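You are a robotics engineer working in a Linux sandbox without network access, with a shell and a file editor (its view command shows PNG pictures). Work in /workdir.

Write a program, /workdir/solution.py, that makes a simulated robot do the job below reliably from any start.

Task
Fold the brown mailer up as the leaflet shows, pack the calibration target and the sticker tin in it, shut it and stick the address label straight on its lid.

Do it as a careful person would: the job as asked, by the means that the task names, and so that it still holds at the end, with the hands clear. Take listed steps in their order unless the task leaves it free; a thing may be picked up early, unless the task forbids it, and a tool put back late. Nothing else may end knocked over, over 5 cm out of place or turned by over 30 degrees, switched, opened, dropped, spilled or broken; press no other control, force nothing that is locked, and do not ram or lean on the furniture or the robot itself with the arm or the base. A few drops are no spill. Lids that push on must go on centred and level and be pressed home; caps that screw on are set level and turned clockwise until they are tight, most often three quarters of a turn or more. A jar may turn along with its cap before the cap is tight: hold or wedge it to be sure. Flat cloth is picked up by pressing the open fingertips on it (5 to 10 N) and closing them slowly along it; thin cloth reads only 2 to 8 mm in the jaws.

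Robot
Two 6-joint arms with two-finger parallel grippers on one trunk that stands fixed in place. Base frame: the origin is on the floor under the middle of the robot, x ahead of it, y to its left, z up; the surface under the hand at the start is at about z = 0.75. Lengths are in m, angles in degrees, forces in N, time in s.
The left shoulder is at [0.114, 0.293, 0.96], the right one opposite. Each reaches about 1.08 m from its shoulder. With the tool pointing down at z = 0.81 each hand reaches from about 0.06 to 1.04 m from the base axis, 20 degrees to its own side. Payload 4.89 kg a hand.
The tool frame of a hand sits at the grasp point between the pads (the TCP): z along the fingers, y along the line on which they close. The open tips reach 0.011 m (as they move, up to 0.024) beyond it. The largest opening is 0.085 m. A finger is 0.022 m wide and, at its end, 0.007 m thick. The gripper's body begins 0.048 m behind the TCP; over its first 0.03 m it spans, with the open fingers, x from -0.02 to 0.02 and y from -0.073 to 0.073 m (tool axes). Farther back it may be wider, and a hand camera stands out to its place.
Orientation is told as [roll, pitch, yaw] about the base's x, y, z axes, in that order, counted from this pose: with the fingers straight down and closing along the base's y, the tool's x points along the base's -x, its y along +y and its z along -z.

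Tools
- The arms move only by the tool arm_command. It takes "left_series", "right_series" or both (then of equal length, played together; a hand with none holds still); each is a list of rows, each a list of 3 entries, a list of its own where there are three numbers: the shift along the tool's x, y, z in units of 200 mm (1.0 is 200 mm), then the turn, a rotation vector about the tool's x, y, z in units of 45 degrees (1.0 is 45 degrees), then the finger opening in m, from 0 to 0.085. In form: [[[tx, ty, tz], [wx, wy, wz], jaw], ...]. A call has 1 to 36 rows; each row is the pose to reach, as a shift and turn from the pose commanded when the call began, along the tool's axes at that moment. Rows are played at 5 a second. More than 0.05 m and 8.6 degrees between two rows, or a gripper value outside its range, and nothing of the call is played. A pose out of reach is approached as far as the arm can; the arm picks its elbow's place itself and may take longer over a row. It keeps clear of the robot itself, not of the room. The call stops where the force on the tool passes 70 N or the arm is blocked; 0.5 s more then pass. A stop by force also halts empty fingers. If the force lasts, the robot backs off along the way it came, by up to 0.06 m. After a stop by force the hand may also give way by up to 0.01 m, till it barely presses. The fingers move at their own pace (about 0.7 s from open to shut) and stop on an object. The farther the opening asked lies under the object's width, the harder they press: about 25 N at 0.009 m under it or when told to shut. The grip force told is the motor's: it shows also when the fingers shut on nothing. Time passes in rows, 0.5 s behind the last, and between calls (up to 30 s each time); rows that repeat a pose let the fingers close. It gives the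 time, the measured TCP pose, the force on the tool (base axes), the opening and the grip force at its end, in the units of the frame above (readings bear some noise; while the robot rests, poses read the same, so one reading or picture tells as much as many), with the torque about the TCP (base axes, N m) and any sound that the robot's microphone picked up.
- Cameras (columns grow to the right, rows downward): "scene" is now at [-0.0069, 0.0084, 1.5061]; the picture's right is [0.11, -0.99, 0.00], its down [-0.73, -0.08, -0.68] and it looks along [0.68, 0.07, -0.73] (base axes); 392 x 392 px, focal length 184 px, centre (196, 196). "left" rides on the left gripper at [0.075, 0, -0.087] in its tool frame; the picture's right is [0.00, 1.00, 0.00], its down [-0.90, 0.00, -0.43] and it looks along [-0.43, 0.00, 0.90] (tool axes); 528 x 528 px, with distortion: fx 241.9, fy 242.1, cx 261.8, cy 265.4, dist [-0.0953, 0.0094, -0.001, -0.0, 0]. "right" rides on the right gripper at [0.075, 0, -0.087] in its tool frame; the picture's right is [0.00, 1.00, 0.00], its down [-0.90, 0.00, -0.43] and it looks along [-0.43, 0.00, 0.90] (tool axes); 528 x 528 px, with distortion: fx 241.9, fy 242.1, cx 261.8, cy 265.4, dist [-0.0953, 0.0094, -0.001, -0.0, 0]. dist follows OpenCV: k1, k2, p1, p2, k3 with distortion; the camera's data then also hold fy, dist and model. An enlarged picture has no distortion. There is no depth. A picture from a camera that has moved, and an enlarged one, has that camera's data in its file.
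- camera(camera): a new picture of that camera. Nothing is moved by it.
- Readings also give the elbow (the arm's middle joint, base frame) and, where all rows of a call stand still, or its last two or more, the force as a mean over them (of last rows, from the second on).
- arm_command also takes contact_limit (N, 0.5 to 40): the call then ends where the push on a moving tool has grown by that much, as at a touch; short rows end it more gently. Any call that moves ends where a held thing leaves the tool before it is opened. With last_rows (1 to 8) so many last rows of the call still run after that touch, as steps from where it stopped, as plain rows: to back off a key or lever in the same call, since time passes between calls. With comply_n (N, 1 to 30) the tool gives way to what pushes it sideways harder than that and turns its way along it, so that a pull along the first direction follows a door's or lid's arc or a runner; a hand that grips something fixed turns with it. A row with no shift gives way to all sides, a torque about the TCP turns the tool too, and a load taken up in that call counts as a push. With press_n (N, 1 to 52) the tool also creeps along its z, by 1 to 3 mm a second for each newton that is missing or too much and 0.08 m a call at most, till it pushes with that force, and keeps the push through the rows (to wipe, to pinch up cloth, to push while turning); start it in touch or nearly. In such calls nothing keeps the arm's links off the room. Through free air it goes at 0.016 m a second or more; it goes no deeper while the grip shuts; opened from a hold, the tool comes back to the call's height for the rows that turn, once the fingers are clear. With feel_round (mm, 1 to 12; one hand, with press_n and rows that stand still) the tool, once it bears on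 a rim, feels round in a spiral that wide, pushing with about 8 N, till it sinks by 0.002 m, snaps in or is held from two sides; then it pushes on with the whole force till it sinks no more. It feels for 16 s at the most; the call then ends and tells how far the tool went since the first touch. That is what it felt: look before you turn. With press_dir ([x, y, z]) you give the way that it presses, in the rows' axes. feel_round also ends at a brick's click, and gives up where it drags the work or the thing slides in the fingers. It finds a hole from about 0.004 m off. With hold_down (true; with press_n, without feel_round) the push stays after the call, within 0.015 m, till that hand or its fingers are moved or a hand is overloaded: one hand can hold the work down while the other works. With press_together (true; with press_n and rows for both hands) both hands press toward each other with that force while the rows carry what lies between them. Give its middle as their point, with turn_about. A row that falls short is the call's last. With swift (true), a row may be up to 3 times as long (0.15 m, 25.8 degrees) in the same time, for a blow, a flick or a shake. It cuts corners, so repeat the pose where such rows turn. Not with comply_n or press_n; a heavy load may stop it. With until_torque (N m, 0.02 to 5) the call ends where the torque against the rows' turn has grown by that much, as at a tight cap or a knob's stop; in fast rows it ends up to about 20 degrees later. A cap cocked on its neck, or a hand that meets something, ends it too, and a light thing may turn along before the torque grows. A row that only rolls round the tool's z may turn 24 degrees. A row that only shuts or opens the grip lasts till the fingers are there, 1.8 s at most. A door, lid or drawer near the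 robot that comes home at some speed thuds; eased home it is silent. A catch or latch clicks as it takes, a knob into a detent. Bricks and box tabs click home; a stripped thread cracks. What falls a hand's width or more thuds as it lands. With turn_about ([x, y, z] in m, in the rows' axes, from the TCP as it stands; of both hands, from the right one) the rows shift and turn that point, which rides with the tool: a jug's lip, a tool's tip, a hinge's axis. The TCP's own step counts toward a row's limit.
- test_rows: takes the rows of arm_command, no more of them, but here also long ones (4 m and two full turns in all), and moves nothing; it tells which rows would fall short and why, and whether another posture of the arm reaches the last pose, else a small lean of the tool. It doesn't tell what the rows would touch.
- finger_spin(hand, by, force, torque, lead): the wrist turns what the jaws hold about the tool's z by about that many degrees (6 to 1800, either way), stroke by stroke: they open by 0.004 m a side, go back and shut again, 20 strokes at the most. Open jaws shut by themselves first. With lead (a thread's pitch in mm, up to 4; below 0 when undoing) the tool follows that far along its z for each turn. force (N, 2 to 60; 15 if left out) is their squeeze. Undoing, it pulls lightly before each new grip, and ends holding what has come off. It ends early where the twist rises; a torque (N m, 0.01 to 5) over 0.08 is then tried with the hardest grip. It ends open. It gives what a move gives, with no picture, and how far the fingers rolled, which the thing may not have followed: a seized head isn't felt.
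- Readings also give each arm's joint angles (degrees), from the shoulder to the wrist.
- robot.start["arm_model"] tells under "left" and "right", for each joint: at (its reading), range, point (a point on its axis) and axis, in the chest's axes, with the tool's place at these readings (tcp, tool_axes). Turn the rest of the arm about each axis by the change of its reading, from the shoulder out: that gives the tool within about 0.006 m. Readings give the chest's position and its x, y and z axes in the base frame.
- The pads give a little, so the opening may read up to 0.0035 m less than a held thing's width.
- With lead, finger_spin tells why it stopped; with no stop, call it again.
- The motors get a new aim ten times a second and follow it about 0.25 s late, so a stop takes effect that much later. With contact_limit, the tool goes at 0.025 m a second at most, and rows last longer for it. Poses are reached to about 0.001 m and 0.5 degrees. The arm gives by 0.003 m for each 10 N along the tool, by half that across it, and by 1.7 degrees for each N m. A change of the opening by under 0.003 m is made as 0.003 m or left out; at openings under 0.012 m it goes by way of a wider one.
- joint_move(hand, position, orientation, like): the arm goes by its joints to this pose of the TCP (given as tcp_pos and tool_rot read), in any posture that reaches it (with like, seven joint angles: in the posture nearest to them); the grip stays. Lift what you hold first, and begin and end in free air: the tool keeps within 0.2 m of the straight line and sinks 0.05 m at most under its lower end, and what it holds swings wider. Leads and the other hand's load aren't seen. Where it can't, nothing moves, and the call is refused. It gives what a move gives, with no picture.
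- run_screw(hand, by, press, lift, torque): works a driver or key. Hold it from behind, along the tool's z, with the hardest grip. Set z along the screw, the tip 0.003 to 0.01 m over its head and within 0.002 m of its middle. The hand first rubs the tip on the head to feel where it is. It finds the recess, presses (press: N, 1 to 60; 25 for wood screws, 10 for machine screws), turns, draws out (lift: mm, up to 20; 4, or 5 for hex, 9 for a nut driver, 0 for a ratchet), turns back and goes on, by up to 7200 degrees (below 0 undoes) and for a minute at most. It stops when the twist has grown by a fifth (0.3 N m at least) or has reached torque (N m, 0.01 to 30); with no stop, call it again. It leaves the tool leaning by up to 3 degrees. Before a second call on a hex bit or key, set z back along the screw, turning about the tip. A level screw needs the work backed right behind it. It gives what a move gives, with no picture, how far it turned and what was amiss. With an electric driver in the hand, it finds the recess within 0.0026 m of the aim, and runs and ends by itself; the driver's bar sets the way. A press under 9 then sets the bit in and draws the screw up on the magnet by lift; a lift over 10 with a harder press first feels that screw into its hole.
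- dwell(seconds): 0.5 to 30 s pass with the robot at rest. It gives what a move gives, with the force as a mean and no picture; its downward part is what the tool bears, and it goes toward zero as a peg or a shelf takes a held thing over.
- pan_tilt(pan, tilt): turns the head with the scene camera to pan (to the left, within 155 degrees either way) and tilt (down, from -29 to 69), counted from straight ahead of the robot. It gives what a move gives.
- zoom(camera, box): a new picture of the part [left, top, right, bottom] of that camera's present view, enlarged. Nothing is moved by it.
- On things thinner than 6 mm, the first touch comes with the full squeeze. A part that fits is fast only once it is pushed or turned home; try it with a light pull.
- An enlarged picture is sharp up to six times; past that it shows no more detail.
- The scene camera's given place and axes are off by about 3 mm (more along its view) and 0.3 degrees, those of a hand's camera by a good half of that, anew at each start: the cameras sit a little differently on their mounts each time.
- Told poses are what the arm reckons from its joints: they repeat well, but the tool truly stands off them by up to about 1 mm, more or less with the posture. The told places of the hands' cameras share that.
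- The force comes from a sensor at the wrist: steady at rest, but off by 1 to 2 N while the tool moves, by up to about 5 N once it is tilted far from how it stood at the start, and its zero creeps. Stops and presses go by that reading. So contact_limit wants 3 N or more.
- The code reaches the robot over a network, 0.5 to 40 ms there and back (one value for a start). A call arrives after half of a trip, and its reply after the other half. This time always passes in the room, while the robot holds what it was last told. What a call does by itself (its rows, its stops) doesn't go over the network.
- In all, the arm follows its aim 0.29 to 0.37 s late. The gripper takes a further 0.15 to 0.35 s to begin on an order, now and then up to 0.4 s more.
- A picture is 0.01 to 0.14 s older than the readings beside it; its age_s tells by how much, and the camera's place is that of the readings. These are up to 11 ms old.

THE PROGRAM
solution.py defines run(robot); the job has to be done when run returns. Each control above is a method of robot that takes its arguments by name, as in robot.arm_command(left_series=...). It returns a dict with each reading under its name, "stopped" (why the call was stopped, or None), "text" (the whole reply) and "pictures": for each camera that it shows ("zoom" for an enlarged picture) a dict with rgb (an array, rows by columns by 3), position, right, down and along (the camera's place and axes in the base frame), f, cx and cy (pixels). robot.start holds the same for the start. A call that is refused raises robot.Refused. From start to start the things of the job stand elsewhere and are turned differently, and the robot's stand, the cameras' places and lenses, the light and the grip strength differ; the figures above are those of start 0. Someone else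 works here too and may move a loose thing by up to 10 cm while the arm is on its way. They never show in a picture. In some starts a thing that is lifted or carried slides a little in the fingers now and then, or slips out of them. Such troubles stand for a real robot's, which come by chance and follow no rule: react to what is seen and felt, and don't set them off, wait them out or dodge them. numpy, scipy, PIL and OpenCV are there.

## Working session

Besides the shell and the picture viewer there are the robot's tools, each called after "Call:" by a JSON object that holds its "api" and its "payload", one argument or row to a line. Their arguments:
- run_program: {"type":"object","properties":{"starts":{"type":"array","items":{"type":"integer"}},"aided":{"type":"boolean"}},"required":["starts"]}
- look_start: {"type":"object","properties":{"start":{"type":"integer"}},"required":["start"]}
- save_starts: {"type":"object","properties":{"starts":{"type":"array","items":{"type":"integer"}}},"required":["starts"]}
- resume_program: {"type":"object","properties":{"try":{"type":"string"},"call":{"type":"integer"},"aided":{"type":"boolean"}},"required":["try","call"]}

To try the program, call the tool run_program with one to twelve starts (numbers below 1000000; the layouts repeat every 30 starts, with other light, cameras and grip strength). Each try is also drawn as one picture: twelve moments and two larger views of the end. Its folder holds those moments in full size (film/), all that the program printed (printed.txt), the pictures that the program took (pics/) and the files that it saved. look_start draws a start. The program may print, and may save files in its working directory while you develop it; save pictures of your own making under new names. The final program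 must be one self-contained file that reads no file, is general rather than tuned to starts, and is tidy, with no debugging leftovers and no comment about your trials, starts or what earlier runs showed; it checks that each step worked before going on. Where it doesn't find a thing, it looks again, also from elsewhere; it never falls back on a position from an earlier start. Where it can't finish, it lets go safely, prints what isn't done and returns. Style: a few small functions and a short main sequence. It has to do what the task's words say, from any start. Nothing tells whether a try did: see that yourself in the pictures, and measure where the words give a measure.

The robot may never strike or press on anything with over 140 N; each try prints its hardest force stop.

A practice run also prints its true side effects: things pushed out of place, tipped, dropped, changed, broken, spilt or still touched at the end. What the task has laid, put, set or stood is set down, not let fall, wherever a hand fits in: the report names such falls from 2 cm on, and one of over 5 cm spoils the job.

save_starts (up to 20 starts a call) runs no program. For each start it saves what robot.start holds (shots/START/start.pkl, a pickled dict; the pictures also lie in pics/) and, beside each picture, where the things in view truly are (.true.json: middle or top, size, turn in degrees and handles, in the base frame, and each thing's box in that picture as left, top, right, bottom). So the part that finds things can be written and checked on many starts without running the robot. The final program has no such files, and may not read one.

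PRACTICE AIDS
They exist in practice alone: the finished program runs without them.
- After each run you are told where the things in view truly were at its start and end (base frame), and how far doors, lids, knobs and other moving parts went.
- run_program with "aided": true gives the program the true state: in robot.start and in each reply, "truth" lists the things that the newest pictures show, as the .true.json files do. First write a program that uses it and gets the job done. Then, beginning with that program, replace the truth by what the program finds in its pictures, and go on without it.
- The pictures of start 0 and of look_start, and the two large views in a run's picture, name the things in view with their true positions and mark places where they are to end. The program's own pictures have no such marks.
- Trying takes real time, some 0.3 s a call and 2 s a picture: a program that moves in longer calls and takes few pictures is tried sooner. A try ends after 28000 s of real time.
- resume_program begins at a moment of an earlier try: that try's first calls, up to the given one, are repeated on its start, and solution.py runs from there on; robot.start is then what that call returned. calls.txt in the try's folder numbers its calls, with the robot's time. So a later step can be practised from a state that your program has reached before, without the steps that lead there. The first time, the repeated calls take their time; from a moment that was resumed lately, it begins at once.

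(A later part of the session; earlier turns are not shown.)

```bash
cd /workdir && wc -l src/*.py && cat src/a_geo.py src/c_arms.py src/d_place.py
```

```text
  181 src/a_geo.py
  178 src/b_vis.py
  111 src/c_arms.py
  225 src/d_place.py
  179 src/e_fold.py
  112 src/f_pack.py
   99 src/g_shut.py
   95 src/h_label.py
   34 src/z_main.py
 1214 total
"""Fold the mailer, pack it, shut it and label it.

Lengths are in mm and angles in degrees. In the mailer's own frame u runs to the right along its
long side, v towards the lid and w up from the table.
"""
import re
from collections import namedtuple
from contextlib import suppress

import cv2
import numpy as np
from scipy.ndimage import map_coordinates
from scipy.optimize import least_squares
from scipy.spatial.transform import Rotation

TABLE = 750.0
U, V, W = np.eye(3)
SIDE = {'left': -1, 'right': 1}
OTHER = {'left': 'right', 'right': 'left'}
DOWN = np.diag([-1.0, 1.0, -1.0])
TIP = np.array([(x, y, z) for a, b, z in ((11, 7, 0), (7, 12.5, -6)) for x in (-a, a) for y in (-b, b)])

Pose = namedtuple('Pose', 'p R jaw')


class Failed(Exception):
    """A step did not work."""


def require(condition, trouble):
    if not condition:
        raise Failed(trouble)


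# ---------------------------------------------------------------- geometry

def sin(angle):
    return np.sin(np.radians(angle))


def cos(angle):
    return np.cos(np.radians(angle))


def wrap(angle, period=360):
    return (angle + period / 2) % period - period / 2


def ramp(x, start, end):
    return np.clip((x - start) / (end - start), 0, 1)


def turn(axis, angle):
    return cv2.Rodrigues(np.radians(angle) * np.asarray(axis, float))[0]


def pointing(z, camera):
    """Tool axes with the fingers along z and the camera on the given side."""
    z = z / np.linalg.norm(z)
    y = np.cross(z, camera)
    y /= np.linalg.norm(y)
    return np.column_stack([np.cross(y, z), y, z])


def lean(du=0, dv=0, camera=-V):
    """Tool axes pointing down, with the wrist leaning towards +u and +v by these angles."""
    return pointing(-np.array([sin(du) / cos(du), sin(dv) / cos(dv), 1]), camera)


def finger_reach(jaw):
    """How far the fingertips stand beyond the TCP at this opening."""
    return np.sqrt(57.5 ** 2 - (jaw / 2 - 5.5) ** 2) - 33.5


def against(point, push, R):
    """Where the middle of the shut fingertips is when their leading corner pushes on a point."""
    corners = TIP @ R.T
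    lead = corners @ push
    weight = np.exp((lead - lead.max()) / 1.5)
    corner = weight @ corners / weight.sum()
    return np.asarray(point, float) - corner + push * (corner @ push - lead.max())


def shifted(pose, by, jaw=None):
    return Pose(pose.p + by, pose.R, pose.jaw if jaw is None else jaw)


class Frame:
    """A place on the table and a turn about the vertical."""

    def __init__(self, x, y, yaw):
        self.x, self.y, self.yaw = x, y, yaw
        self.origin = np.array([x, y, TABLE])
        self.R = turn(W, yaw)

    def point(self, p):
        return self.origin + np.asarray(p, float) @ self.R.T

    def local(self, p):
        return (p - self.origin) @ self.R

    def moved(self, du=0, dv=0, dyaw=0):
        return Frame(*self.point((du, dv, 0))[:2], self.yaw + dyaw)

    def pose(self, tip, R, jaw=0):
        """The pose that puts the fingertips here."""
        R = self.R @ R
        return Pose(self.point(tip) - R[:, 2] * finger_reach(jaw), R, jaw)


# ---------------------------------------------------------------- shapes, as lists of convex solids

def prism(outline, bottom, top):
    return np.array([(u, v, w) for w in (bottom, top) for u, v in outline], float)


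def rectangle(u0, u1, v0, v1):
    return [(u0, v0), (u1, v0), (u1, v1), (u0, v1)]


def cuboid(length, width, bottom, top):
    return [prism(rectangle(-length / 2, length / 2, -width / 2, width / 2), bottom, top)]


def mailer_panels():
    """For each panel: the panel it hangs on, a point on its crease, the crease's axis, its outline."""
    ear = [(85, 54), (128.5, 54), (131.5, 57), (131.5, 91), (107, 105), (85, 106.5)]
    wing = [(76.8, 112), (92, 115.5), (103, 123), (115, 137), (125, 155), (125.3, 183.5), (76.8, 201)]
    tuck = [(72.5, 209.3), (72.5, 240), (66, 254), (53, 259.5)]
    panels = {'base': (None, None, None, rectangle(-88.3, 88.3, -51.5, 51.5)),
              'front': ('base', -51.5 * V, -U, rectangle(-85, 85, -108.8, -51.5)),
              'back': ('base', 51.5 * V, U, rectangle(-85, 85, 51.5, 109.5)),
              'lid': ('back', 109.5 * V, U, rectangle(-76.8, 76.8, 109.5, 209.3)),
              'tuck': ('lid', 209.3 * V, U, tuck + [(-u, v) for u, v in tuck[::-1]])}
    sided = {'front ear': ('front', [(u, -v) for u, v in ear]), 'back ear': ('back', ear), 'wing': ('lid', wing),
             'outer': ('base', rectangle(88.3, 146.3, -52.7, 52.7)),
             'top': ('{} outer', rectangle(146.3, 153.1, -49, 49)),
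             'inner': ('{} top', [(153.1, -49), (207.8, -45.8), (207.8, 45.8), (153.1, 49)])}
    for hand, s in SIDE.items():
        for name, (parent, shape) in sided.items():
            panels[f'{hand} {name}'] = (parent.format(hand), s * shape[0][0] * U, -s * V,
                                        [(s * u, v) for u, v in shape])
    return {name: (*panel[:3], prism(panel[3], 0, 3)) for name, panel in panels.items()}


PANELS = mailer_panels()


def mailer_shape(folds):
    """The mailer with its creases bent by these angles."""
    placed, solids = {'base': (np.eye(3), np.zeros(3))}, []
    for name, (parent, crease, axis, solid) in PANELS.items():
        if parent:
            (R, t), bend, pivot = placed[parent], turn(axis, folds.get(name, 0)), crease + 1.5 * W
            placed[name] = R @ bend, t + R @ (pivot - bend @ pivot)
        solids.append(solid @ placed[name][0].T + placed[name][1])
    return solids


def ears(hand):
    return {f'{hand} front ear': 90, f'{hand} back ear': 90}


def side_wall(hand):
    return {f'{hand} outer': 90, f'{hand} top': 90, f'{hand} inner': 90}


SQUARES = [(8 * i - 32, 8 * j - 20, (i + j) % 2 == 0) for i in range(8) for j in range(5)]


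def checker_shape(height):
    return [prism(rectangle(u, u + 8, v, v + 8), height, height) for u, v, dark in SQUARES if dark]


def gripper_shape(pose):
    gap, tip = pose.jaw / 2, finger_reach(pose.jaw)
    fingers = [np.vstack([prism(rectangle(-14, 14, s * (gap - 3), s * (gap + 16)), tip + 3, tip - 30),
                          prism(rectangle(-22, 22, s * 10, s * 78), -60, -70)]) for s in (-1, 1)]
    return [solid @ pose.R.T + pose.p for solid in fingers + cuboid(44, 60, -40, -70)]


# ---------------------------------------------------------------- the robot

class Arms:
    """Moves the hands through poses of the base frame and keeps the latest readings."""

    def __init__(self, robot):
        self.robot, self.state, self.clicked, self.trail = robot, dict(robot.start), False, []
        self.aim = {hand: self.pose(hand) for hand in SIDE}
        self.mounts, self.whites = {hand: np.zeros(6) for hand in SIDE}, {}

    def pose(self, hand):
        R = Rotation.from_euler('xyz', self.state[f'{hand}_tool_rot'], degrees=True).as_matrix() @ DOWN
        jaw = np.clip(self.state[f'{hand}_width'] * 1000, 0, 85)
        return Pose(np.array(self.state[f'{hand}_tcp_pos']) * 1000, R, jaw)

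    def tip(self, hand):
        pose = self.pose(hand)
        return pose.p + pose.R[:, 2] * finger_reach(pose.jaw)

    def force(self, hand):
        return np.array(self.state[f'{hand}_wrist_force'])

    def pinches_card(self, hand):
        return 1.5 < self.pose(hand).jaw < 5

    def wait(self, seconds):
        self.state.update(self.robot.dwell(seconds=seconds))

    def resync(self, hand):
        self.aim[hand] = self.pose(hand)._replace(jaw=self.aim[hand].jaw)

    def look(self, *hands):
        """Let these hands, which must be in free air, come to rest and take their pictures."""
        self.wait(0.5)
        for hand in hands:
            self.resync(hand)
        views = [View(hand, self.robot.camera(camera=hand)['pictures'][hand], self.mounts[hand], self.whites.get(hand),
                      [self.pose(h) for h in SIDE]) for hand in hands]
        self.whites = {**{view.name: view.white for view in views}, **self.whites}
        return views

    def rows(self, hand, way, step):
        rows, last = [], self.aim[hand]
        for pose in way:
            spin = Rotation.from_matrix(last.R.T @ pose.R).as_rotvec(degrees=True)
            count = max(1, int(np.ceil(max(np.linalg.norm(pose.p - last.p) / step, np.linalg.norm(spin) / 8) - 1e-6)))
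            rows += [Pose(last.p + (pose.p - last.p) * t, last.R @ turn(spin, t), pose.jaw)
                     for t in np.arange(1, count + 1) / count]
            last = pose
        return rows

    def play(self, rows, **options):
        """Play up to 36 rows; return how many are done with and whether a touch ended them."""
        for hand, poses in rows.items():
            p, R, _ = self.aim[hand]
            options[f'{hand}_series'] = [[((pose.p - p) @ R / 200).tolist(),
                                          (Rotation.from_matrix(R.T @ pose.R).as_rotvec(degrees=True) / 45).tolist(),
                                          float(pose.jaw) / 1000] for pose in poses]
        reply = self.robot.arm_command(**options)
        self.state.update(reply)
        self.clicked |= 'click' in reply['text']
        stop = reply['stopped'] or ('a pose is out of reach' if 'out of reach' in reply['text'] else '')
        row = re.search(r'in row (\d+)', stop)
        done = int(row[1]) - 1 if row else len(poses)
        self.trail += [{**self.aim, **{hand: rows[hand][k] for hand in rows}} for k in range(done)]
        for hand, poses in rows.items():
            self.aim[hand] = poses[-1]
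            if stop:
                self.resync(hand)
        touched = 'contact_limit' in options and 'force' in stop
        require(not stop or touched or 'held thing' in stop, f'the arm was stopped ({stop})')
        return done, touched

    def go(self, ways, step=40, **options):
        """Take each hand through its poses; return whether a touch ended the move."""
        rows = {hand: self.rows(hand, way, step) for hand, way in ways.items()}
        count, done, touched = max(map(len, rows.values())), 0, False
        rows = {hand: poses + poses[-1:] * (count - len(poses)) for hand, poses in rows.items()}
        while done < count and not touched:
            played, touched = self.play({hand: poses[done:done + 36] for hand, poses in rows.items()}, **options)
            done += played
        return touched

    def move(self, hand, *way, **options):
        return self.go({hand: way}, **options)

    def attempt(self, step, *args):
        """Do a step; if it fails, take both hands back the way they came. Return whether it went through."""
        self.trail = [dict(self.aim)]
        try:
            step(self, *args)
            return True
        except Failed as trouble:
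            print(f'Backing out because {trouble}.')
            self.go({hand: [aims[hand] for aims in self.trail[::-1]] for hand in SIDE})
            return False

    def hold_down(self, hand, f, u, v, R, force):
        """Pin the card lying here to the table with the shut fingertips."""
        w = 3 - (TIP @ R.T)[:, 2].min()
        self.move(hand, f.pose((u, v, w + 30), R), f.pose((u, v, w + 3), R))
        self.move(hand, f.pose((u, v, w - 8), R), step=4, contact_limit=6)
        aim = self.aim[hand]
        z = aim.R[:, 2]
        self.move(hand, *[shifted(aim, -0.2 * force * z[2] * z * (1, 1, 0))] * 5,
                  press_n=force, hold_down=True, press_dir=(-aim.R[2]).tolist())
        give = aim.R @ ((0.15, 0.15, 0.3) * (self.force(hand) @ aim.R))
        self.aim[hand] = aim._replace(p=self.pose(hand).p - give)
        require(self.force(hand)[2] > force / 2, 'the hand does not pin the card')


# ---------------------------------------------------------------- finding things

Block = namedtuple('Block', 'frame length width height')
Bench = namedtuple('Bench', 'edge board feeder')


def clearance(points, blocks):
    """How far each point is from the nearest block; negative inside one."""
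    gaps = []
    for frame, length, width, height in blocks:
        beyond = np.abs(frame.local(points)) - (length / 2, width / 2, 0)
        beyond[..., 2] = np.where(points[..., 2] > TABLE, beyond[..., 2] - height, -1e3)
        gaps.append(np.linalg.norm(np.maximum(beyond, 0), axis=-1) + np.minimum(beyond.max(axis=-1), 0))
    return np.min(gaps, axis=0)


def obstacles(bench):
    """The board, the things on it, the feeder and its label."""
    return [Block(bench.board, 150, 190, 8), Block(bench.board, 100, 150, 25), Block(bench.feeder, 120, 118, 75),
            Block(bench.feeder.moved(0, -61), 72, 46, 76)]


def apart(a, b):
    """How far two frames differ, with a degree counted as 2 mm."""
    return max(np.hypot(a.x - b.x, a.y - b.y), 2 * abs(wrap(a.yaw - b.yaw)))


def best_of(sightings):
    return max(sightings, key=lambda seen: seen.support)


def locate(views, cue, solids, near, reach, yaws, pitch, reaches=REACHES):
    return refine(views, cue, lambda _: solids, search(views, cue, solids, near, reach, yaws, pitch), reaches=reaches)


def overhead(place, distance, jaw=0, aside=0):
    """A pose for looking down at this place; it leans back where the place is far away."""
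    R = lean(0, -20 * ramp(place.x, 600, 850))
    return Frame(place.x, place.y, -90).pose(aside * U - distance * R[:, 2], R, jaw)


def find_feeder(views, near, reach):
    """The feeder, turned so that its label sticks out towards -v; None if it is not seen."""
    seen = locate(views, dark_cue, cuboid(120, 118, 0, 75), near, reach, range(0, 90, 9), 12)
    sides = [seen.frame.moved(dyaw=90 * k) for k in range(4)]
    patch = prism(rectangle(-25, 25, -50, -43), 75, 75)
    light = [sum(sample(view.rgb[..., 1] * view.clear, view.pixel(side.point(patch))).mean() for view in views)
             for side in sides]
    return sides[np.argmax(light)] if seen.support > 0.3 else None


def survey(arms):
    """Find the table's edge, the board, the feeder and the flat mailer, and calibrate the hand cameras on it."""
    middle = Frame(660, 60, -90)
    for v, w in ((0, 370), (70, 420), (-70, 330)):
        arms.go({hand: [middle.pose((s * 200, v, w), lean())] for hand, s in SIDE.items()})
        views = arms.look(*SIDE)
        blank = locate(views, card_cue, mailer_shape({}), middle, 210, range(0, 360, 6), 14)
        board = locate(views, board_cue, cuboid(150, 190, 0, 8), middle.moved(-330, 30), 200, range(0, 180, 9), 14)
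        feeder = find_feeder(views, middle.moved(330, 10), 190)
        if blank.support < 0.6 or board.support < 0.5 or not feeder:
            continue
        over = Frame(min(blank.frame.moved(0, 50).x, 700), blank.frame.moved(0, 50).y, -90)
        arms.go({hand: [over.pose((s * 115, 0, 300), lean(camera=s * U))] for hand, s in SIDE.items()})
        views, mounts = views + arms.look(*SIDE), dict(arms.mounts)
        blank = refine(views, card_cue, mailer_shape, blank.frame, mounts=mounts)
        for view in views:
            view.mount = mounts[view.name]
        edge = find_edge(views)
        if blank.support > 0.7 and edge:
            arms.mounts = mounts
            return Bench(edge, board.frame, feeder), blank.frame
    raise Failed("the mailer, the kitting board, the label feeder or the table's edge is not in sight")


def sight_mailer(views, near, folds, reach=120):
    loose = [name for name in ('front', 'back', 'lid') if folds.get(name, 90) < 90]
    seen = refine(views, card_cue, mailer_shape, near, folds, loose)
    if seen.support < 0.7:
        yaws = near.yaw + np.arange(-0.35 * reach, 0.35 * reach + 1, 6)
        found = search(views, card_cue, mailer_shape(folds), near, reach, yaws, 8)
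        seen = best_of([seen, refine(views, card_cue, mailer_shape, found, folds, loose)])
    return seen


def misfit(views, f, folds):
    """By how many pixels the mailer's silhouette with these folds differs from the card in the pictures."""
    solids = [f.point(solid) for solid in mailer_shape(folds)]
    return sum((np.abs(view.cover(solids) - view.cue(card_cue)) * view.clear).sum() for view in views)


class Mailer:
    """Where the mailer was last seen, the station where it is worked on, and the folds that it has by now."""

    def __init__(self, arms, bench, frame):
        self.arms, self.bench, self.frame, self.station = arms, bench, frame, choose_station(bench)
        self.folds, self.views = {}, []

    def find(self, hands=tuple(SIDE), change=()):
        """Look at it from above with these hands; return whether its folds show this change."""
        for distance, reach in ((240, 120), (330, 240)):
            self.arms.go({hand: [overhead(self.frame, distance, aside=SIDE[hand] * 150)] for hand in hands})
            views = self.arms.look(*hands)
            seen = sight_mailer(views, self.frame, {**self.folds, **dict(change)}, reach)
            if change and seen.support < 0.7:
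                seen = best_of([seen, sight_mailer(views, self.frame, self.folds, reach)])
            if seen.support > 0.55:
                self.frame, self.views = seen.frame, views
                return all(misfit(views, seen.frame, {**seen.folds, name: change[name]})
                           < misfit(views, seen.frame, {**seen.folds, name: self.folds.get(name, 0)}) + 200
                           for name in change)
        raise Failed('the mailer is not in sight, or not folded as it should be by now')

    def place(self):
        """Bring it to its station, unless it is there: slid while it is flat, later on led by its front wall."""
        for _ in range(8):
            u, v, _ = self.station.local(self.frame.origin)
            if abs(u) < 15 and -8 < v < 20 and abs(wrap(self.frame.yaw - self.station.yaw)) < 7:
                return
            if not self.folds:
                self.arms.attempt(slide_to_station, self)
            elif self.arms.attempt(hold_front_wall, self.frame, self.station, 'left'):
                self.frame = self.station
            self.find(['right'] if self.folds else SIDE)
        raise Failed("the mailer does not get to the table's edge")

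    def fold(self, change, step, *args):
        """Repeat a step until it has gone through and is seen to have made this change."""
        for _ in range(3):
            self.place()
            went_through = self.arms.attempt(step, self.frame, *args)
            if self.find(change=change) and went_through:
                self.folds.update(change)
                return
        raise Failed(f'a step has failed three times ({", ".join(change)})')


# ---------------------------------------------------------------- sliding the flat mailer to the table's edge

def rim_points(solids, count):
    """Points along the lower and upper rims of prisms."""
    rims = [rim for solid in solids for rim in np.split(solid, 2)]
    return np.vstack([np.linspace(rim, np.roll(rim, 1, axis=0), count, endpoint=False).reshape(-1, 3) for rim in rims])


BLANK_RIM = rim_points([solid for name, solid in zip(PANELS, mailer_shape({})) if name not in ('base', 'back')], 4)
BLANK_RIM = BLANK_RIM[BLANK_RIM[:, 2] == 0]
HAND_ROOM = np.vstack([np.linspace((s * 150, 70, 10), (s * u, v, w), 12) for s in (-1, 1)
                       for u, v, w in ((240, 50, 15), (256, 75, 55), (300, 20, 70), (335, -10, 70))]
                      + [np.linspace((-150, 200, 55), (-295, 225, 70), 8)])


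def choose_station(bench):
    """The place for folding: the front wall overhangs the edge, with room for the flaps and the hands."""
    def merit(f):
        room = clearance(f.point(np.vstack([BLANK_RIM, HAND_ROOM])), obstacles(bench)).min()
        return min(room, 25) - abs(f.y - 60) / 25

    return max((bench.edge.moved(u, 22) for u in range(-220, 121, 5)), key=merit)


def plan_slide(start, goal, bench):
    """Frames that take the flat mailer to the goal, past the obstacles; the last stretch runs straight in."""
    near, swing = goal.moved(0, 25), wrap(goal.yaw - start.yaw)
    count = int(max(np.hypot(near.x - start.x, near.y - start.y) / 10, abs(swing) / 3.5)) + 5
    straight = np.linspace((start.x, start.y, start.yaw), (near.x, near.y, start.yaw + swing), count)
    detours = sin(np.outer(np.linspace(0, 180, count), (1, 2, 3, 4)))

    def costs(x):
        way = straight + detours @ x.reshape(-1, 3)
        frames = [Frame(*place) for place in way]
        rim = np.array([f.point(BLANK_RIM) for f in frames])
        depth = bench.edge.local(np.array([f.origin for f in frames]))[:, 1]
        pinch = np.maximum(15 - clearance(rim, obstacles(bench)), 0)
        return np.concatenate([(np.diff(way, axis=0) * (1, 1, 2.5)).ravel(), 2 * np.linalg.norm(pinch, axis=1),
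                               0.3 * np.maximum(165 * ramp(np.abs(way[:, 2] - way[-1, 2]), 10, 70) - depth, 0),
                               np.maximum(bench.edge.local(rim)[..., 1].max(axis=1) - 460, 0)])

    way = straight + detours @ least_squares(costs, np.zeros(12), max_nfev=20).x.reshape(-1, 3)
    return [Frame(*place) for place in way] + [goal.moved(0, v) for v in (15, 5, -2)]


def cage_pose(f, hand, cage, gap, w):
    """A fingertip in the corner between an ear and a side flap; two opposite corners cage the mailer."""
    swap, diagonal = cage
    su, sv = SIDE[hand] * swap, SIDE[hand] * swap * diagonal
    return f.pose((su * (144.1 + gap), sv * (64 + gap), w + 1.9), lean(-7 * su, -7 * sv, -swap * (V + diagonal * U)))


def cage_span(way, cage, bench):
    """For how many frames of the way this cage keeps the arms uncrossed and the fingers clear; and how near it lies."""
    tips = np.array([[cage_pose(f, hand, cage, 8, 0).p * (1, 1, 0) + TABLE * W for hand in SIDE] for f in way])
    board, _, *feeder = obstacles(bench)
    fine = ((tips[:, 0, 1] - tips[:, 1, 1] > 90)
            & (clearance(tips, [board]) > 22).all(axis=1) & (clearance(tips, feeder) > 55).all(axis=1))
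    stretch = np.linalg.norm(tips[..., :2] - [(114, 293), (114, -293)], axis=-1).max(axis=1)
    return np.argmin([*(fine & (stretch < 850)), False]), -stretch[0]


def slide_blank(arms, way, cage):
    """Push the flat mailer along the way, with the fingertips just off the table; return where it should now be."""
    def both(*places):
        return {hand: [cage_pose(f, hand, cage, gap, w) for f, gap, w in places] for hand in SIDE}

    arms.go(both((way[0], 8, 12)), step=25)
    if not arms.go(both((way[0], 8, 0.8)), step=3, contact_limit=5):
        arms.go(both((way[0], 4, 0.8), *[(f, 1.5, 0.8) for f in way + way[-1:]]), step=15, contact_limit=12)
    end = min(way, key=lambda f: sum(np.linalg.norm(pose.p - arms.pose(hand).p)
                                     for hand, (pose,) in both((f, 1.5, 0.8)).items()))
    arms.go(both((end, 5, 5), (end, 6, 110)))
    return end


def slide_to_station(arms, mailer):
    """Slide the flat mailer as far towards its station as one placing of the fingers allows."""
    f = mailer.frame
    way = plan_slide(f, mailer.station, mailer.bench)
    span, _, cage = max((*cage_span(way, (a, b), mailer.bench), (a, b)) for a in (-1, 1) for b in (-1, 1))
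    require(span > 2, 'there is no room for the fingers beside the flat mailer')
    arms.go({hand: [cage_pose(f, hand, cage, 8, 130), cage_pose(f, hand, cage, 8, 70)] for hand in SIDE})
    seen = sight_mailer(arms.look(*SIDE), f, {})
    require(seen.support > 0.4 and apart(seen.frame, f) < 7, 'the mailer is not where it was')
    mailer.frame = slide_blank(arms, way[:span], cage)
```

```bash
cd /workdir && cat src/e_fold.py src/z_main.py
```

```text
# ---------------------------------------------------------------- folding the tray

def wall_push(f, R, crease, outward, angle, r):
    """Fingertips behind a wall that stands at this angle, r from its crease."""
    along, push = outward * cos(angle) + W * sin(angle), W * cos(angle) - outward * sin(angle)
    return f.pose(against(crease + along * r - 1.5 * push, push, R), R)


def raise_front_wall(arms, f):
    """Lift the overhanging front wall from below and overbend it, since it springs back."""
    R = lean(24, -24)

    def at(angle, r=None):
        r = r or 48 + 11 * ramp(angle, 40, -9) + 6 * ramp(angle, 40, 130)
        return wall_push(f, R, np.array([25, -51.5, 1.5]), -V, angle, r)

    arms.go({'left': [f.pose((15, 28, 90), lean(0, 25))],
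             'right': [f.pose((32, -135, 60), R), f.pose((32, -120, -19), R)]})
    arms.hold_down('left', f, 15, 28, lean(0, 25), 25)
    arms.move('right', *map(at, [*range(-9, 130, 6), 132]), *[shifted(at(132), -W * d) for d in (5, 10, 14, 17, 19)])
    arms.wait(8)
    arms.move('right', *[at(a, 43) for a in (135, 120, 100, 80, 65)], f.pose((45, -85, 90), R))
    arms.move('left', f.pose((15, 35, 40), lean(0, 25)), f.pose((-30, 45, 110), lean(0, 15)))


def crease_back_wall(arms, f):
    """Pin the back wall and tip the base up by the front wall; with the base down again, the lid stands clear."""
    def grip(tip, jaw=0, r=9):
        angle = min(tip + 85, 125)
        along = W * sin(angle) - V * cos(angle)
        crease = np.array([45, 51.5 - 103 * cos(tip), 1.5 + 103 * sin(tip)])
        return f.pose(crease + along * r, pointing(-along * cos(20) - U * sin(20), U), jaw)

    R, base_down = lean(-25, 25, -U), [grip(tip, 70) for tip in range(40, -1, -8)]
    arms.go({'left': [f.pose((-45, 96, 60), R)], 'right': [grip(40, 70, 85)]})
    arms.hold_down('left', f, -45, 96, R, 15)
    for _ in range(3):
        arms.move('right', grip(40, 70, 85), *base_down, *[grip(0)] * 5)
        require(arms.pinches_card('right'), 'the front wall does not stand')
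        arms.move('right', *map(grip, range(5, 86, 5)))
        arms.wait(5)
        if arms.pinches_card('right'):
            arms.move('right', *map(grip, range(80, 39, -5)))
            break
        arms.move('right', grip(85, 70, 85))
    arms.go({'right': base_down[:1] * 4,
             'left': [f.pose((-60, 110, 40), R), f.pose((-190, 190, 100), lean(-45, 0, -U))]})
    arms.move('right', *base_down, base_down[-1], grip(0, 70, 85))


def raise_back_wall(arms, f):
    """Lift the back wall by its lid, then overbend it."""
    def at(angle, r):
        k = ramp(angle, 50, 120)
        return wall_push(f, lean(20 * k - 45, 20 * k, -U), np.array([35 * k - 55, 51.5, 1.5]), V, angle, r)

    R, aside = lean(25, 0, U), lean(-45, 0, -U)
    arms.go({'left': [f.pose((-150, 222, 60), aside), at(17, 180)], 'right': [f.pose((150, -20, 100), R)]})
    arms.hold_down('right', f, 160, 5, R, 25)
    arms.move('left', *[at(a, 180) for a in range(24, 123, 6)])
    arms.move('left', at(125, 150), at(127, 110), at(128, 75), at(131, 50), step=20)
    arms.move('left', *[at(a, 33 / cos(180 - a)) for a in (136, 141, 146, 151, 156, 160)])
    arms.wait(8)
    arms.move('left', at(138, 46), at(126, 60), at(122, 120), *[at(a, 180) for a in (115, 105, 97, 89, 81, 73)],
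              f.pose((-190, 150, 160), aside))
    arms.move('right', f.pose((160, 5, 40), R), f.pose((150, -50, 100), R))


def wall_pinch(f, hand, w, jaw, v=-51.5):
    s = SIDE[hand]
    return f.pose((s * (50 + 0.27 * (w - 25)), v, w), lean(s * 15, 0, s * U), jaw)


def hold_front_wall(arms, f, station, hand, *steps):
    """The other hand sets the front wall upright and the mailer on its station, and holds on during the steps."""
    holder = OTHER[hand]
    arms.move(holder, wall_pinch(f, holder, 95, 50, -58))
    arms.move(holder, wall_pinch(f, holder, 25, 50, -58), wall_pinch(f, holder, 25, 50),
              *[wall_pinch(f, holder, 25, 0)] * 3, step=25)
    require(arms.pinches_card(holder), 'the front wall is not in the fingers')
    arms.move(holder, wall_pinch(station, holder, 25, 0), step=10)
    require(arms.pinches_card(holder), 'the front wall has left the fingers')
    for step in steps:
        step(arms, station, hand)
    arms.move(holder, *[wall_pinch(station, holder, 25, 45)] * 2, wall_pinch(station, holder, 25, 45, -56),
              wall_pinch(station, holder, 100, 45, -56))


def flap_push(f, R, s, end, crease, angle):
    """Fingertips behind an upright flap on side s that is bent in by this angle from the front (-1) or back (1)."""
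    along, push = s * U * cos(angle) - end * V * sin(angle), -s * U * sin(angle) - end * V * cos(angle)
    tip = against(np.array(crease) + along * (38 - 4 * ramp(angle, 40, 110)) - 1.5 * push, push, R)
    return f.pose((*tip[:2], crease[2]), R)


def fold_ears(arms, f, hand):
    s = SIDE[hand]

    def at(end, angle, w=19):
        tilt = s * (1 - ramp(angle, 40, 110))
        return flap_push(f, lean(48 * tilt, -25) if end > 0 else lean(25 * tilt), s, end, (85 * s, 55 * end, w), angle)

    behind = [f.pose((s * 165, 90, 110), lean(s * 25, -20)), f.pose((s * 148, 90, 23), lean(s * 42, -25)), at(1, -22)]
    for end, way_in in ((1, behind), (-1, [at(-1, -25, 85), at(-1, -25)])):
        arms.move(hand, *way_in, *[at(end, a) for a in [*range(-10, 151, 10), *[160] * 9, 140, 120]], at(end, 120, 85))


def right_back_wall(arms, f, hand):
    """Push the back wall upright, so that its ears lie low enough for the side walls to close over them."""
    s = SIDE[hand]
    R = lean(s * 45, 20, s * U)
    arms.move(hand, f.pose((s * 185, 30, 130), lean(s * 30)),
              *[f.pose((s * u, v, 120), R) for u, v in ((165, 125), (105, 125), (105, 80))])
    arms.move(hand, *[f.pose((s * 105, 52, 120), R)] * 3, step=10)
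    arms.move(hand, f.pose((s * 105, 75, 120), R), f.pose((s * 175, 85, 125), R),
              f.pose((s * 185, 20, 120), lean(s * 30, -20)))


def raise_side_wall(arms, f, hand):
    """Get under the overhanging corner of the side flap, lift it and push its inner part over the ears."""
    s = SIDE[hand]
    R = lean(s * 42, -8 * ramp(f.x, 420, 500))

    def lift(angle):
        r = 113 - 18 * ramp(angle, 0, 85)
        return f.pose((s * (88.3 + r * cos(angle) + 12 * sin(angle)), 40 * ramp(angle, 20, 80) - 45,
                       1.5 + r * sin(angle) - 12 * cos(angle)), R)

    def over(u, w, tilt):
        tip = against((s * u, -5, w), -0.8 * s * U - 0.6 * W, lean(s * tilt, -8))
        return f.pose((tip[0], -5, tip[2]), lean(s * tilt, -8))

    arms.move(hand, f.pose((s * 205, -45, 110), R), f.pose((s * 230, -50, 20), R))
    arms.move(hand, f.pose((s * 230, -47, -20), R), f.pose((s * 203, -45, -20), R), step=20)
    arms.move(hand, *map(lift, [*range(0, 31, 5), *range(36, 91, 6)]))
    arms.move(hand, *[over(*a) for a in ((84, 92, 30), (74, 89, 18), (65, 82, 8), (58, 73, 0), (55, 66, 0))], step=8)


def lock_side_wall(arms, f, hand):
    """Roll the inner wall down between the open fingers, squeeze it to the outer one and press its tab home."""
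    s, R = SIDE[hand], lean(0, -8)

    def jaws(inner, outer, w, jaw=None):
        return f.pose((s * (inner + outer) / 2, -5, w), R, outer - inner if jaw is None else jaw)

    arms.move(hand, *[jaws(56, outer, 66) for outer in (66, 76, 86, 98, 98)])
    arms.move(hand, *[jaws(*a) for a in ((56, 98, 54), (56, 95, 43), (57, 93, 33), (58, 92, 24), (59, 91, 16))], step=5)
    for inner, w in ((63, 17), (68, 19), (73, 21), (77, 23)):
        arms.move(hand, *[jaws(inner, 90.5, w)] * 2)
    arms.move(hand, *[jaws(80, 89.8, 23, 0)] * 2)
    arms.move(hand, jaws(80, 89.8, 19, 0), step=1)
    arms.move(hand, *[jaws(70, 100, 19)] * 2)
    arms.move(hand, jaws(70, 100, 75), f.pose((s * 84, 0, 75), R), f.pose((s * 84, 0, 67), R))
    arms.move(hand, f.pose((s * 84, 0, 55), R), step=3, contact_limit=10)
    arms.move(hand, f.pose((s * 84, 0, 100), R))


def fold_side_wall(arms, mailer, hand, *first):
    """Fold it over the ears; once more if its tab is not heard to click home."""
    arms.clicked = False
    for _ in range(2):
        mailer.fold(side_wall(hand), hold_front_wall, mailer.station, hand, *first, raise_side_wall, lock_side_wall)
        if arms.clicked:
            return


def fold_tray(arms, mailer):
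    mailer.find()
    mailer.fold({'front': 85}, raise_front_wall)
    mailer.fold({'back': 40, 'lid': 0}, crease_back_wall)
    mailer.fold({'back': 86}, raise_back_wall)
    for hand in SIDE:
        mailer.fold(ears(hand), hold_front_wall, mailer.station, hand, fold_ears)
    fold_side_wall(arms, mailer, 'right', right_back_wall)
    fold_side_wall(arms, mailer, 'left')
    mailer.folds.update(front=90, back=90)
    mailer.station = mailer.station.moved(0, 53)


# ---------------------------------------------------------------- the job

def let_go(arms):
    """Set down whatever is held and lift the hands away."""
    for hand in SIDE:
        arms.resync(hand)
        jaw = arms.pose(hand).jaw
        if jaw > 30 and arms.state[f'{hand}_grip_force'] > 5:
            arms.move(hand, shifted(arms.aim[hand], (TABLE - arms.tip(hand)) * W), step=5, contact_limit=4)
        loose = arms.aim[hand]._replace(jaw=min(jaw + 12, 85))
        arms.move(hand, loose, loose, loose, shifted(loose, W * max(TABLE + 200 - loose.p[2], 0)))


def run(robot):
    arms = Arms(robot)
    to_do = ['fold the mailer', 'pack the calibration target', 'pack the sticker tin', 'shut the lid',
             'stick the label on']
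    try:
        bench, blank = survey(arms)
        mailer = Mailer(arms, bench, blank)
        fold_tray(arms, mailer)
        to_do.pop(0)
        pack(arms, TARGET, mailer, bench)
        to_do.pop(0)
        pack(arms, TIN, mailer, bench)
        to_do.pop(0)
        shut(arms, mailer)
        to_do.pop(0)
        stick_label(arms, mailer, bench)
        print('The mailer is folded, packed, shut and labelled.')
    except (Failed, robot.Refused) as trouble:
        print(f'Stopped because {trouble}. Not done: {", ".join(to_do)}.')
        with suppress(Failed, robot.Refused):
            let_go(arms)
```

```bash
cd /workdir && cat src/f_pack.py src/g_shut.py src/h_label.py
```

```text
# ---------------------------------------------------------------- packing

Item = namedtuple('Item', 'name length width height cue slot')
TARGET = Item('calibration target', 80, 52, 16, ink_cue, -31)
TIN = Item('sticker tin', 70, 46, 17, tin_cue, 38)
GRIP = lean(0, -12)


def settle_checker(views, g, top):
    """The pattern looks much the same when turned or shifted by whole squares; take the placing that fits all of it."""
    centres, signs = zip(*[((u + 4, v + 4, top), 1 if dark else -1) for u, v, dark in SQUARES])
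    images = [(view, -np.log(view.rgb[..., 1] + 0.05)) for view in views]
    placings = [g.moved(u, v, yaw) for u in range(-24, 25, 4) for v in range(-24, 25, 4) for yaw in range(0, 360, 90)]
    return max(placings,
               key=lambda p: sum(sample(image, view.pixel(p.point(centres))) @ signs for view, image in images))


def sight_item(views, item, floor, near, reach, least=0.5):
    """The item's frame, with u along its long side, if it lies within reach of this place."""
    top = floor + item.height
    solids = checker_shape(top) if item is TARGET else cuboid(item.length - 1, item.width - 1, floor + 1, top - 1)
    seen = locate(views, item.cue, solids, near, reach, range(0, 180, 6), 4, (5, 4, 3))
    if item is TARGET:
        seen = refine(views, item.cue, lambda _: solids, settle_checker(views, seen.frame, top), reaches=(3, 3))
    return seen.frame if seen.support > least else None


def floor_under(place, bench):
    return 8 if clearance(place.origin + W, obstacles(bench)[:1]) < 0 else 0


def find_item(arms, item, places, bench):
    for place in places:
        arms.move('left', overhead(place, 200, 70))
        found = sight_item(arms.look('left'), item, floor_under(place, bench), place, 130)
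        if found:
            return found
    raise Failed(f'the {item.name} is not in sight')


def holds(arms, item):
    return abs(arms.pose('left').jaw - item.width) < 4 and arms.state['left_grip_force'] > 5


def pick(arms, item, place, bench):
    """Look again from close by, then take the item by its long sides; return whether it is held."""
    def at(w, gap):
        g = Frame(place.x, place.y, wrap(place.yaw, 180) - 90)
        return g.pose((0, 0, floor + w), GRIP, item.width)._replace(jaw=item.width + gap)

    floor = floor_under(place, bench)
    arms.move('left', at(120, 20), at(55, 20))
    place = sight_item(arms.look('left'), item, floor, place, 16)
    if not place:
        return False
    arms.move('left', at(32, 20))
    if not arms.move('left', at(5, 20), step=5, contact_limit=8):
        arms.move('left', *[at(5, -10)] * 3)
    arms.move('left', at(30, -10 if holds(arms, item) else 20))
    return holds(arms, item)


def put(arms, item, mailer):
    """Carry the held item low, see how it lies in the fingers and set it down; tilted, for the knuckles' sake."""
    def at(g, w, tilt=14):
        return g.pose((0, 0, w), turn(V, -tilt * np.sign(item.slot)) @ GRIP, item.width)._replace(jaw=item.width - 10)

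    f, beside = mailer.frame, mailer.frame.moved(-160, -25)
    arms.move('left', at(beside.moved(-60), 45, 0), at(beside, 45, 0))
    seen = sight_item(arms.look('left'), item, 40, beside, 24, least=0.35) or beside
    mailer.find(['right'])
    require(holds(arms, item), f'the {item.name} has left the fingers')
    require(apart(f, mailer.frame) < 8, 'the mailer is not where it was')
    slot = mailer.frame.moved(item.slot, 5 - beside.local(seen.origin)[1])
    arms.move('left', at(beside, 90, 0), at(slot, 90), at(slot, 80))
    require(not arms.move('left', at(slot, 28), step=5, contact_limit=6), f'the {item.name} has met something')
    arms.move('left', at(slot, 4), step=3, contact_limit=3)
    down = arms.aim['left']._replace(jaw=item.width + 6)
    arms.move('left', down, down, down, shifted(down, 20 * W), at(slot, 115)._replace(jaw=down.jaw))


def tip_back(arms, f, hand):
    """The hand on the front wall tips the mailer, so that what lies in it slides out of the tuck flap's way."""
    holder, pivot = OTHER[hand], f.point((0, 53, 0))
    p, R, jaw = arms.aim[holder]
    tips = [turn(f.R @ U, -angle) for angle in (*range(5, 36, 5), *[35] * 5, *range(30, -1, -5))]
    arms.move(holder, *[Pose(pivot + tip @ (p - pivot), tip @ R, jaw) for tip in tips])


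def sight_inside(item, mailer):
    """The item's middle in the mailer's frame, if it lies in there."""
    mailer.find()
    seen = sight_item(mailer.views, item, 3, mailer.frame, 56)
    place = seen and mailer.frame.local(seen.origin)
    return place if seen and abs(place[0]) < 70 and abs(place[1]) < 40 else None


def pack(arms, item, mailer, bench):
    places = [bench.board, mailer.station.moved(-210, -25),
              *[bench.board.moved(u, v) for u in (-90, 90) for v in (-90, 90)]]
    for _ in range(10):
        inside = None if holds(arms, item) else sight_inside(item, mailer)
        if inside is not None and inside[1] - item.length / 2 > -42:
            return
        mailer.place()
        if inside is not None:
            arms.attempt(hold_front_wall, mailer.frame, mailer.station, 'left', tip_back)
        elif holds(arms, item) or pick(arms, item, find_item(arms, item, places, bench), bench):
            arms.attempt(put, item, mailer)
    raise Failed(f'the {item.name} does not get into the mailer')


# ---------------------------------------------------------------- shutting the lid

# The folds of the lid and of the tuck flap along which the flap's tip passes just inside the front wall.
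CLOSING = ((2, 60), (5, 75), (10, 87), (18, 94), (26, 99), (34, 105), (42, 111), (49, 117), (54, 120), (58, 121),
           (62, 120), (66, 115), (69, 109))


def fold_wing(arms, f, hand):
    """One hand holds the lid's top while the other overbends a wing."""
    s, holder = SIDE[hand], OTHER[hand]

    def pinch(back, jaw):
        return f.pose((-s * (45 + back * sin(25)), 51.5, 145 + back * cos(25)), lean(-s * 25, 0, -s * U), jaw)

    def at(angle):
        return flap_push(f, lean(s * (48 - 36 * ramp(angle, 40, 110)), -25), s, 1, (76.8 * s, 51.5, 118), angle)

    R = lean(s * 48, -25)
    arms.go({holder: [pinch(90, 50)], hand: [f.pose((s * 175, 0, 150), R), f.pose((s * 170, 85, 125), R)]})
    arms.move(holder, pinch(0, 50), *[pinch(0, 0)] * 3, step=25)
    require(arms.pinches_card(holder), 'the lid is not in the fingers')
    arms.move(hand, *map(at, [*range(-25, 160, 10), 163, 170]))
    arms.wait(3)
    arms.move(hand, *map(at, (150, 130, 110, 90, 70)), f.pose((s * 150, -10, 170), lean(s * 30, -15)))
    arms.move(holder, *[pinch(0, 45)] * 2, pinch(90, 45))


def tuck_axes(lid, tuck):
    """The tuck flap's crease, its direction and the way it is pushed in, at these folds."""
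    angle = lid + tuck
    return (np.array([0, 51.5 - 99.8 * sin(lid), 59.5 + 99.8 * cos(lid)]),
            W * cos(angle) - V * sin(angle), -V * cos(angle) - W * sin(angle))


def backstop(f, v=53.5, w=42):
    R = lean(-55, 38)
    return f.pose(against((0, v, w), -V, R), R)


def crease_tuck(arms, f):
    """The left hand stands behind the mailer, where it stays, while the right one bends the tuck flap."""
    def grip(tuck, jaw=0, back=0):
        crease, along, _ = tuck_axes(0, tuck)
        z = -along * cos(30) - U * sin(30)
        return f.pose(crease + 15 * U + 22 * along - z * back, pointing(z, U), jaw)

    arms.go({'right': [grip(0, 50, 70)],
             'left': [f.pose((-170, 40, 170), lean(-30, 10)), f.pose((-120, 100, 110), lean(-50, 25)),
                      backstop(f, 75, 50)]})
    arms.go({'right': [grip(0, 50), *[grip(0)] * 3], 'left': [backstop(f)]}, step=25)
    require(arms.pinches_card('right'), 'the tuck flap is not in the fingers')
    arms.move('right', *map(grip, range(7, 85, 7)))
    arms.wait(4)
    require(arms.pinches_card('right'), 'the tuck flap has left the fingers')
    arms.move('right', grip(75), grip(65), *[grip(60, 30)] * 2, grip(60, 30, 50))


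def close_lid(arms, f):
    """One finger on the tuck flap and one on the lid steer the flap in behind the front wall."""
    jaw = 40

    def straddle(lid, tuck, rise=0):
        crease, along, push = tuck_axes(lid, tuck)
        finger = 28 * along - 1.5 * push
        tilt = max(0, lid - np.degrees(np.arccos((1.5 - finger @ (V * cos(lid) + W * sin(lid))) / jaw)))
        return f.pose(crease + finger + (V * cos(tilt) + W * sin(tilt)) * jaw / 2 + W * rise, lean(0, -tilt, U), jaw)

    def press(lid):
        finger = np.array([0, 51.5, 59.5]) + 80 * (W * cos(lid) - V * sin(lid)) + 1.5 * (V * cos(lid) + W * sin(lid))
        return f.pose(finger - (V * cos(12) + W * sin(12)) * jaw / 2, lean(0, -12, U), jaw)

    crease_tuck(arms, f)
    arms.move('right', f.pose((30, -20, 235), lean(20, -35, U), jaw), straddle(0, 42, 30), straddle(0, 42))
    arms.move('right', *[straddle(lid, tuck) for lid, tuck in CLOSING], step=10)
    arms.move('right', *map(press, (71, 74, 77, 80, 83, 86, 88, 90)))
    arms.move('right', press(96), step=2, contact_limit=10)
    arms.wait(4)
    arms.move('right', press(80), press(60), step=10)
    arms.move('left', backstop(f, 80, 50), f.pose((-150, 100, 130), lean(-40, 20)))


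def press_lid(arms, f, u, v, force):
    """Press on the lid here with the left fingertips; return the height at which they meet it."""
    R = lean(camera=-U)
    arms.move('left', f.pose((u, v, 110), R), f.pose((u, v, 76), R))
    arms.move('left', f.pose((u, v, 50), R), step=2, contact_limit=force)
    height = f.local(arms.tip('left'))[2]
    arms.move('left', f.pose((u, v, 76), R))
    return height


def shut(arms, mailer):
    for hand in ('right', 'left'):
        mailer.fold({f'{hand} wing': 92}, fold_wing, hand)
    mailer.fold({'lid': 91, 'tuck': 90}, close_lid)
    require(press_lid(arms, mailer.frame, 0, -35, 10) < 63, 'the lid does not go home')
    arms.move('left', overhead(mailer.frame, 240, aside=-150))


# ---------------------------------------------------------------- the label

LABEL_TILT, LID_TOP, LABEL_PLACE = 33, 59.5, 21


def label_shape(w, tilt=0):
    """The label with its far edge at this height and its near edge raised."""
    flat = cuboid(70, 44, 0, 0)[0] - 22 * V
    return [flat @ turn(U, -tilt).T + (0, 22, w)]


def label_grip(g, w, jaw=0, tilt=LABEL_TILT, back=0):
    """Fingertips over and under the near edge of a label placed as in label_shape; askew, to spare the elbow."""
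    slope = turn(U, -LABEL_TILT)
    near_edge = (0, 22, w) + 44 * (W * sin(tilt) - V * cos(tilt))
    return g.pose(near_edge + slope @ V * (12 - back), slope @ turn(W, -30) @ pointing(V, U), jaw)


def sight_label(views, near, w, tilt=0):
    seen = locate(views, white_cue, label_shape(w, tilt), near, 30, near.yaw + np.arange(-21, 22, 3), 3)
    return seen.frame if seen.support > 0.55 else None


def find_label(arms, feeder):
    for height in (260, 340):
        arms.move('right', overhead(feeder, height, 24))
        feeder = find_feeder(arms.look('right'), feeder, 130) or feeder
        arms.move('right', feeder.pose((0, -90, 170), lean(0, -20), 24))
        label = sight_label(arms.look('right'), feeder.moved(0, -61), 75.4)
        if label:
            return label
    raise Failed('the label is not in sight')


def holds_label(arms):
    return 0.1 < arms.pose('right').jaw < 1.5


def take_label(arms, g):
    """Pinch the label's overhanging edge and peel it off the feeder; return whether it is in the fingers."""
    arms.move('right', label_grip(g, 150, 24, 9, 10))
    if arms.move('right', label_grip(g, 75.4, 24, 9, 30), label_grip(g, 75.4, 24, 9), step=10, contact_limit=10):
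        return False
    arms.move('right', *[label_grip(g, 75.4, 12, 11)] * 3, *[label_grip(g, 75.4, 0, 16)] * 4)
    arms.move('right', *[label_grip(g, 75.4, 0, tilt) for tilt in range(19, 33, 3)], label_grip(g, 85), step=2)
    arms.move('right', label_grip(g, 115), step=5)
    return holds_label(arms)


def lid_touch(f, u, v, w, R):
    return f.pose(against((u, v, w), -W, R), R)


def lay_label(arms, mailer):
    """Line the held label up over the lid, lay its far edge on and pin it there while the fingers let go."""
    mailer.find(['left'])
    f = mailer.frame
    R, g = lean(-12, 25, -U), f.moved(LABEL_PLACE, -3)
    arms.go({'left': [f.pose((-50, 30, 200), lean(-40, 0)), lid_touch(f, 0, 60, 130, R)],
             'right': [label_grip(g.moved(80, 10), 115), label_grip(g, 110), label_grip(g, 72)]})
    views = arms.look('left')
    require(holds_label(arms), 'the label has left the fingers')
    require(apart(sight_mailer(views, f, mailer.folds).frame, f) < 8, 'the mailer is not where it was')
    seen = sight_label(views, g.moved(0, 3), 72, LABEL_TILT) or g.moved(0, 3)
    g = f.moved(LABEL_PLACE, 0, g.yaw - seen.yaw).moved(*seen.local(g.origin)[:2])
    arms.move('right', label_grip(g, 70), label_grip(g, 57), step=3)
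    arms.move('left', lid_touch(f, LABEL_PLACE, 25, 85, R), lid_touch(f, LABEL_PLACE, 17, 66, R))
    arms.move('left', lid_touch(f, LABEL_PLACE, 17, 50, R), step=2, contact_limit=6)
    slack = shifted(arms.aim['right'], g.R @ (0, 4 * sin(LABEL_TILT), 4 * cos(LABEL_TILT)), 14)
    arms.go({'right': [slack] * 9, 'left': [arms.aim['left']] * 3 + [lid_touch(f, LABEL_PLACE, 17, 54, R)]}, step=2)
    arms.move('right', shifted(slack, g.R @ (0, -30, 6)), step=4)
    arms.move('right', shifted(slack, g.R @ (50, -30, 70)), overhead(f, 240, aside=220))
    arms.move('left', lid_touch(f, LABEL_PLACE, 17, 80, R))


def press_label(arms, f):
    w, R = press_lid(arms, f, LABEL_PLACE, 0, 6) - 2, lean(camera=-U)
    arms.move('left', *[f.pose((LABEL_PLACE + u, v, w + rise), R)
                        for u in (0, -24, 24) for v in (15, 0, -15) for rise in (8, 8, 0, 0, 8)],
              f.pose((0, 0, 130), R))


def transfer_label(arms, mailer, feeder):
    held = holds_label(arms) or take_label(arms, find_label(arms, feeder))
    return held and arms.attempt(lay_label, mailer) and not holds_label(arms)


def stick_label(arms, mailer, bench):
    require(any(transfer_label(arms, mailer, bench.feeder) for _ in range(6)), 'the label does not get onto the lid')
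    press_label(arms, mailer.frame)
    mailer.find()
    label = sight_label(arms.look(*SIDE), mailer.frame.moved(LABEL_PLACE), LID_TOP)
    require(label and abs(wrap(label.yaw - mailer.frame.yaw)) < 5, 'the label does not lie straight on the lid')
```

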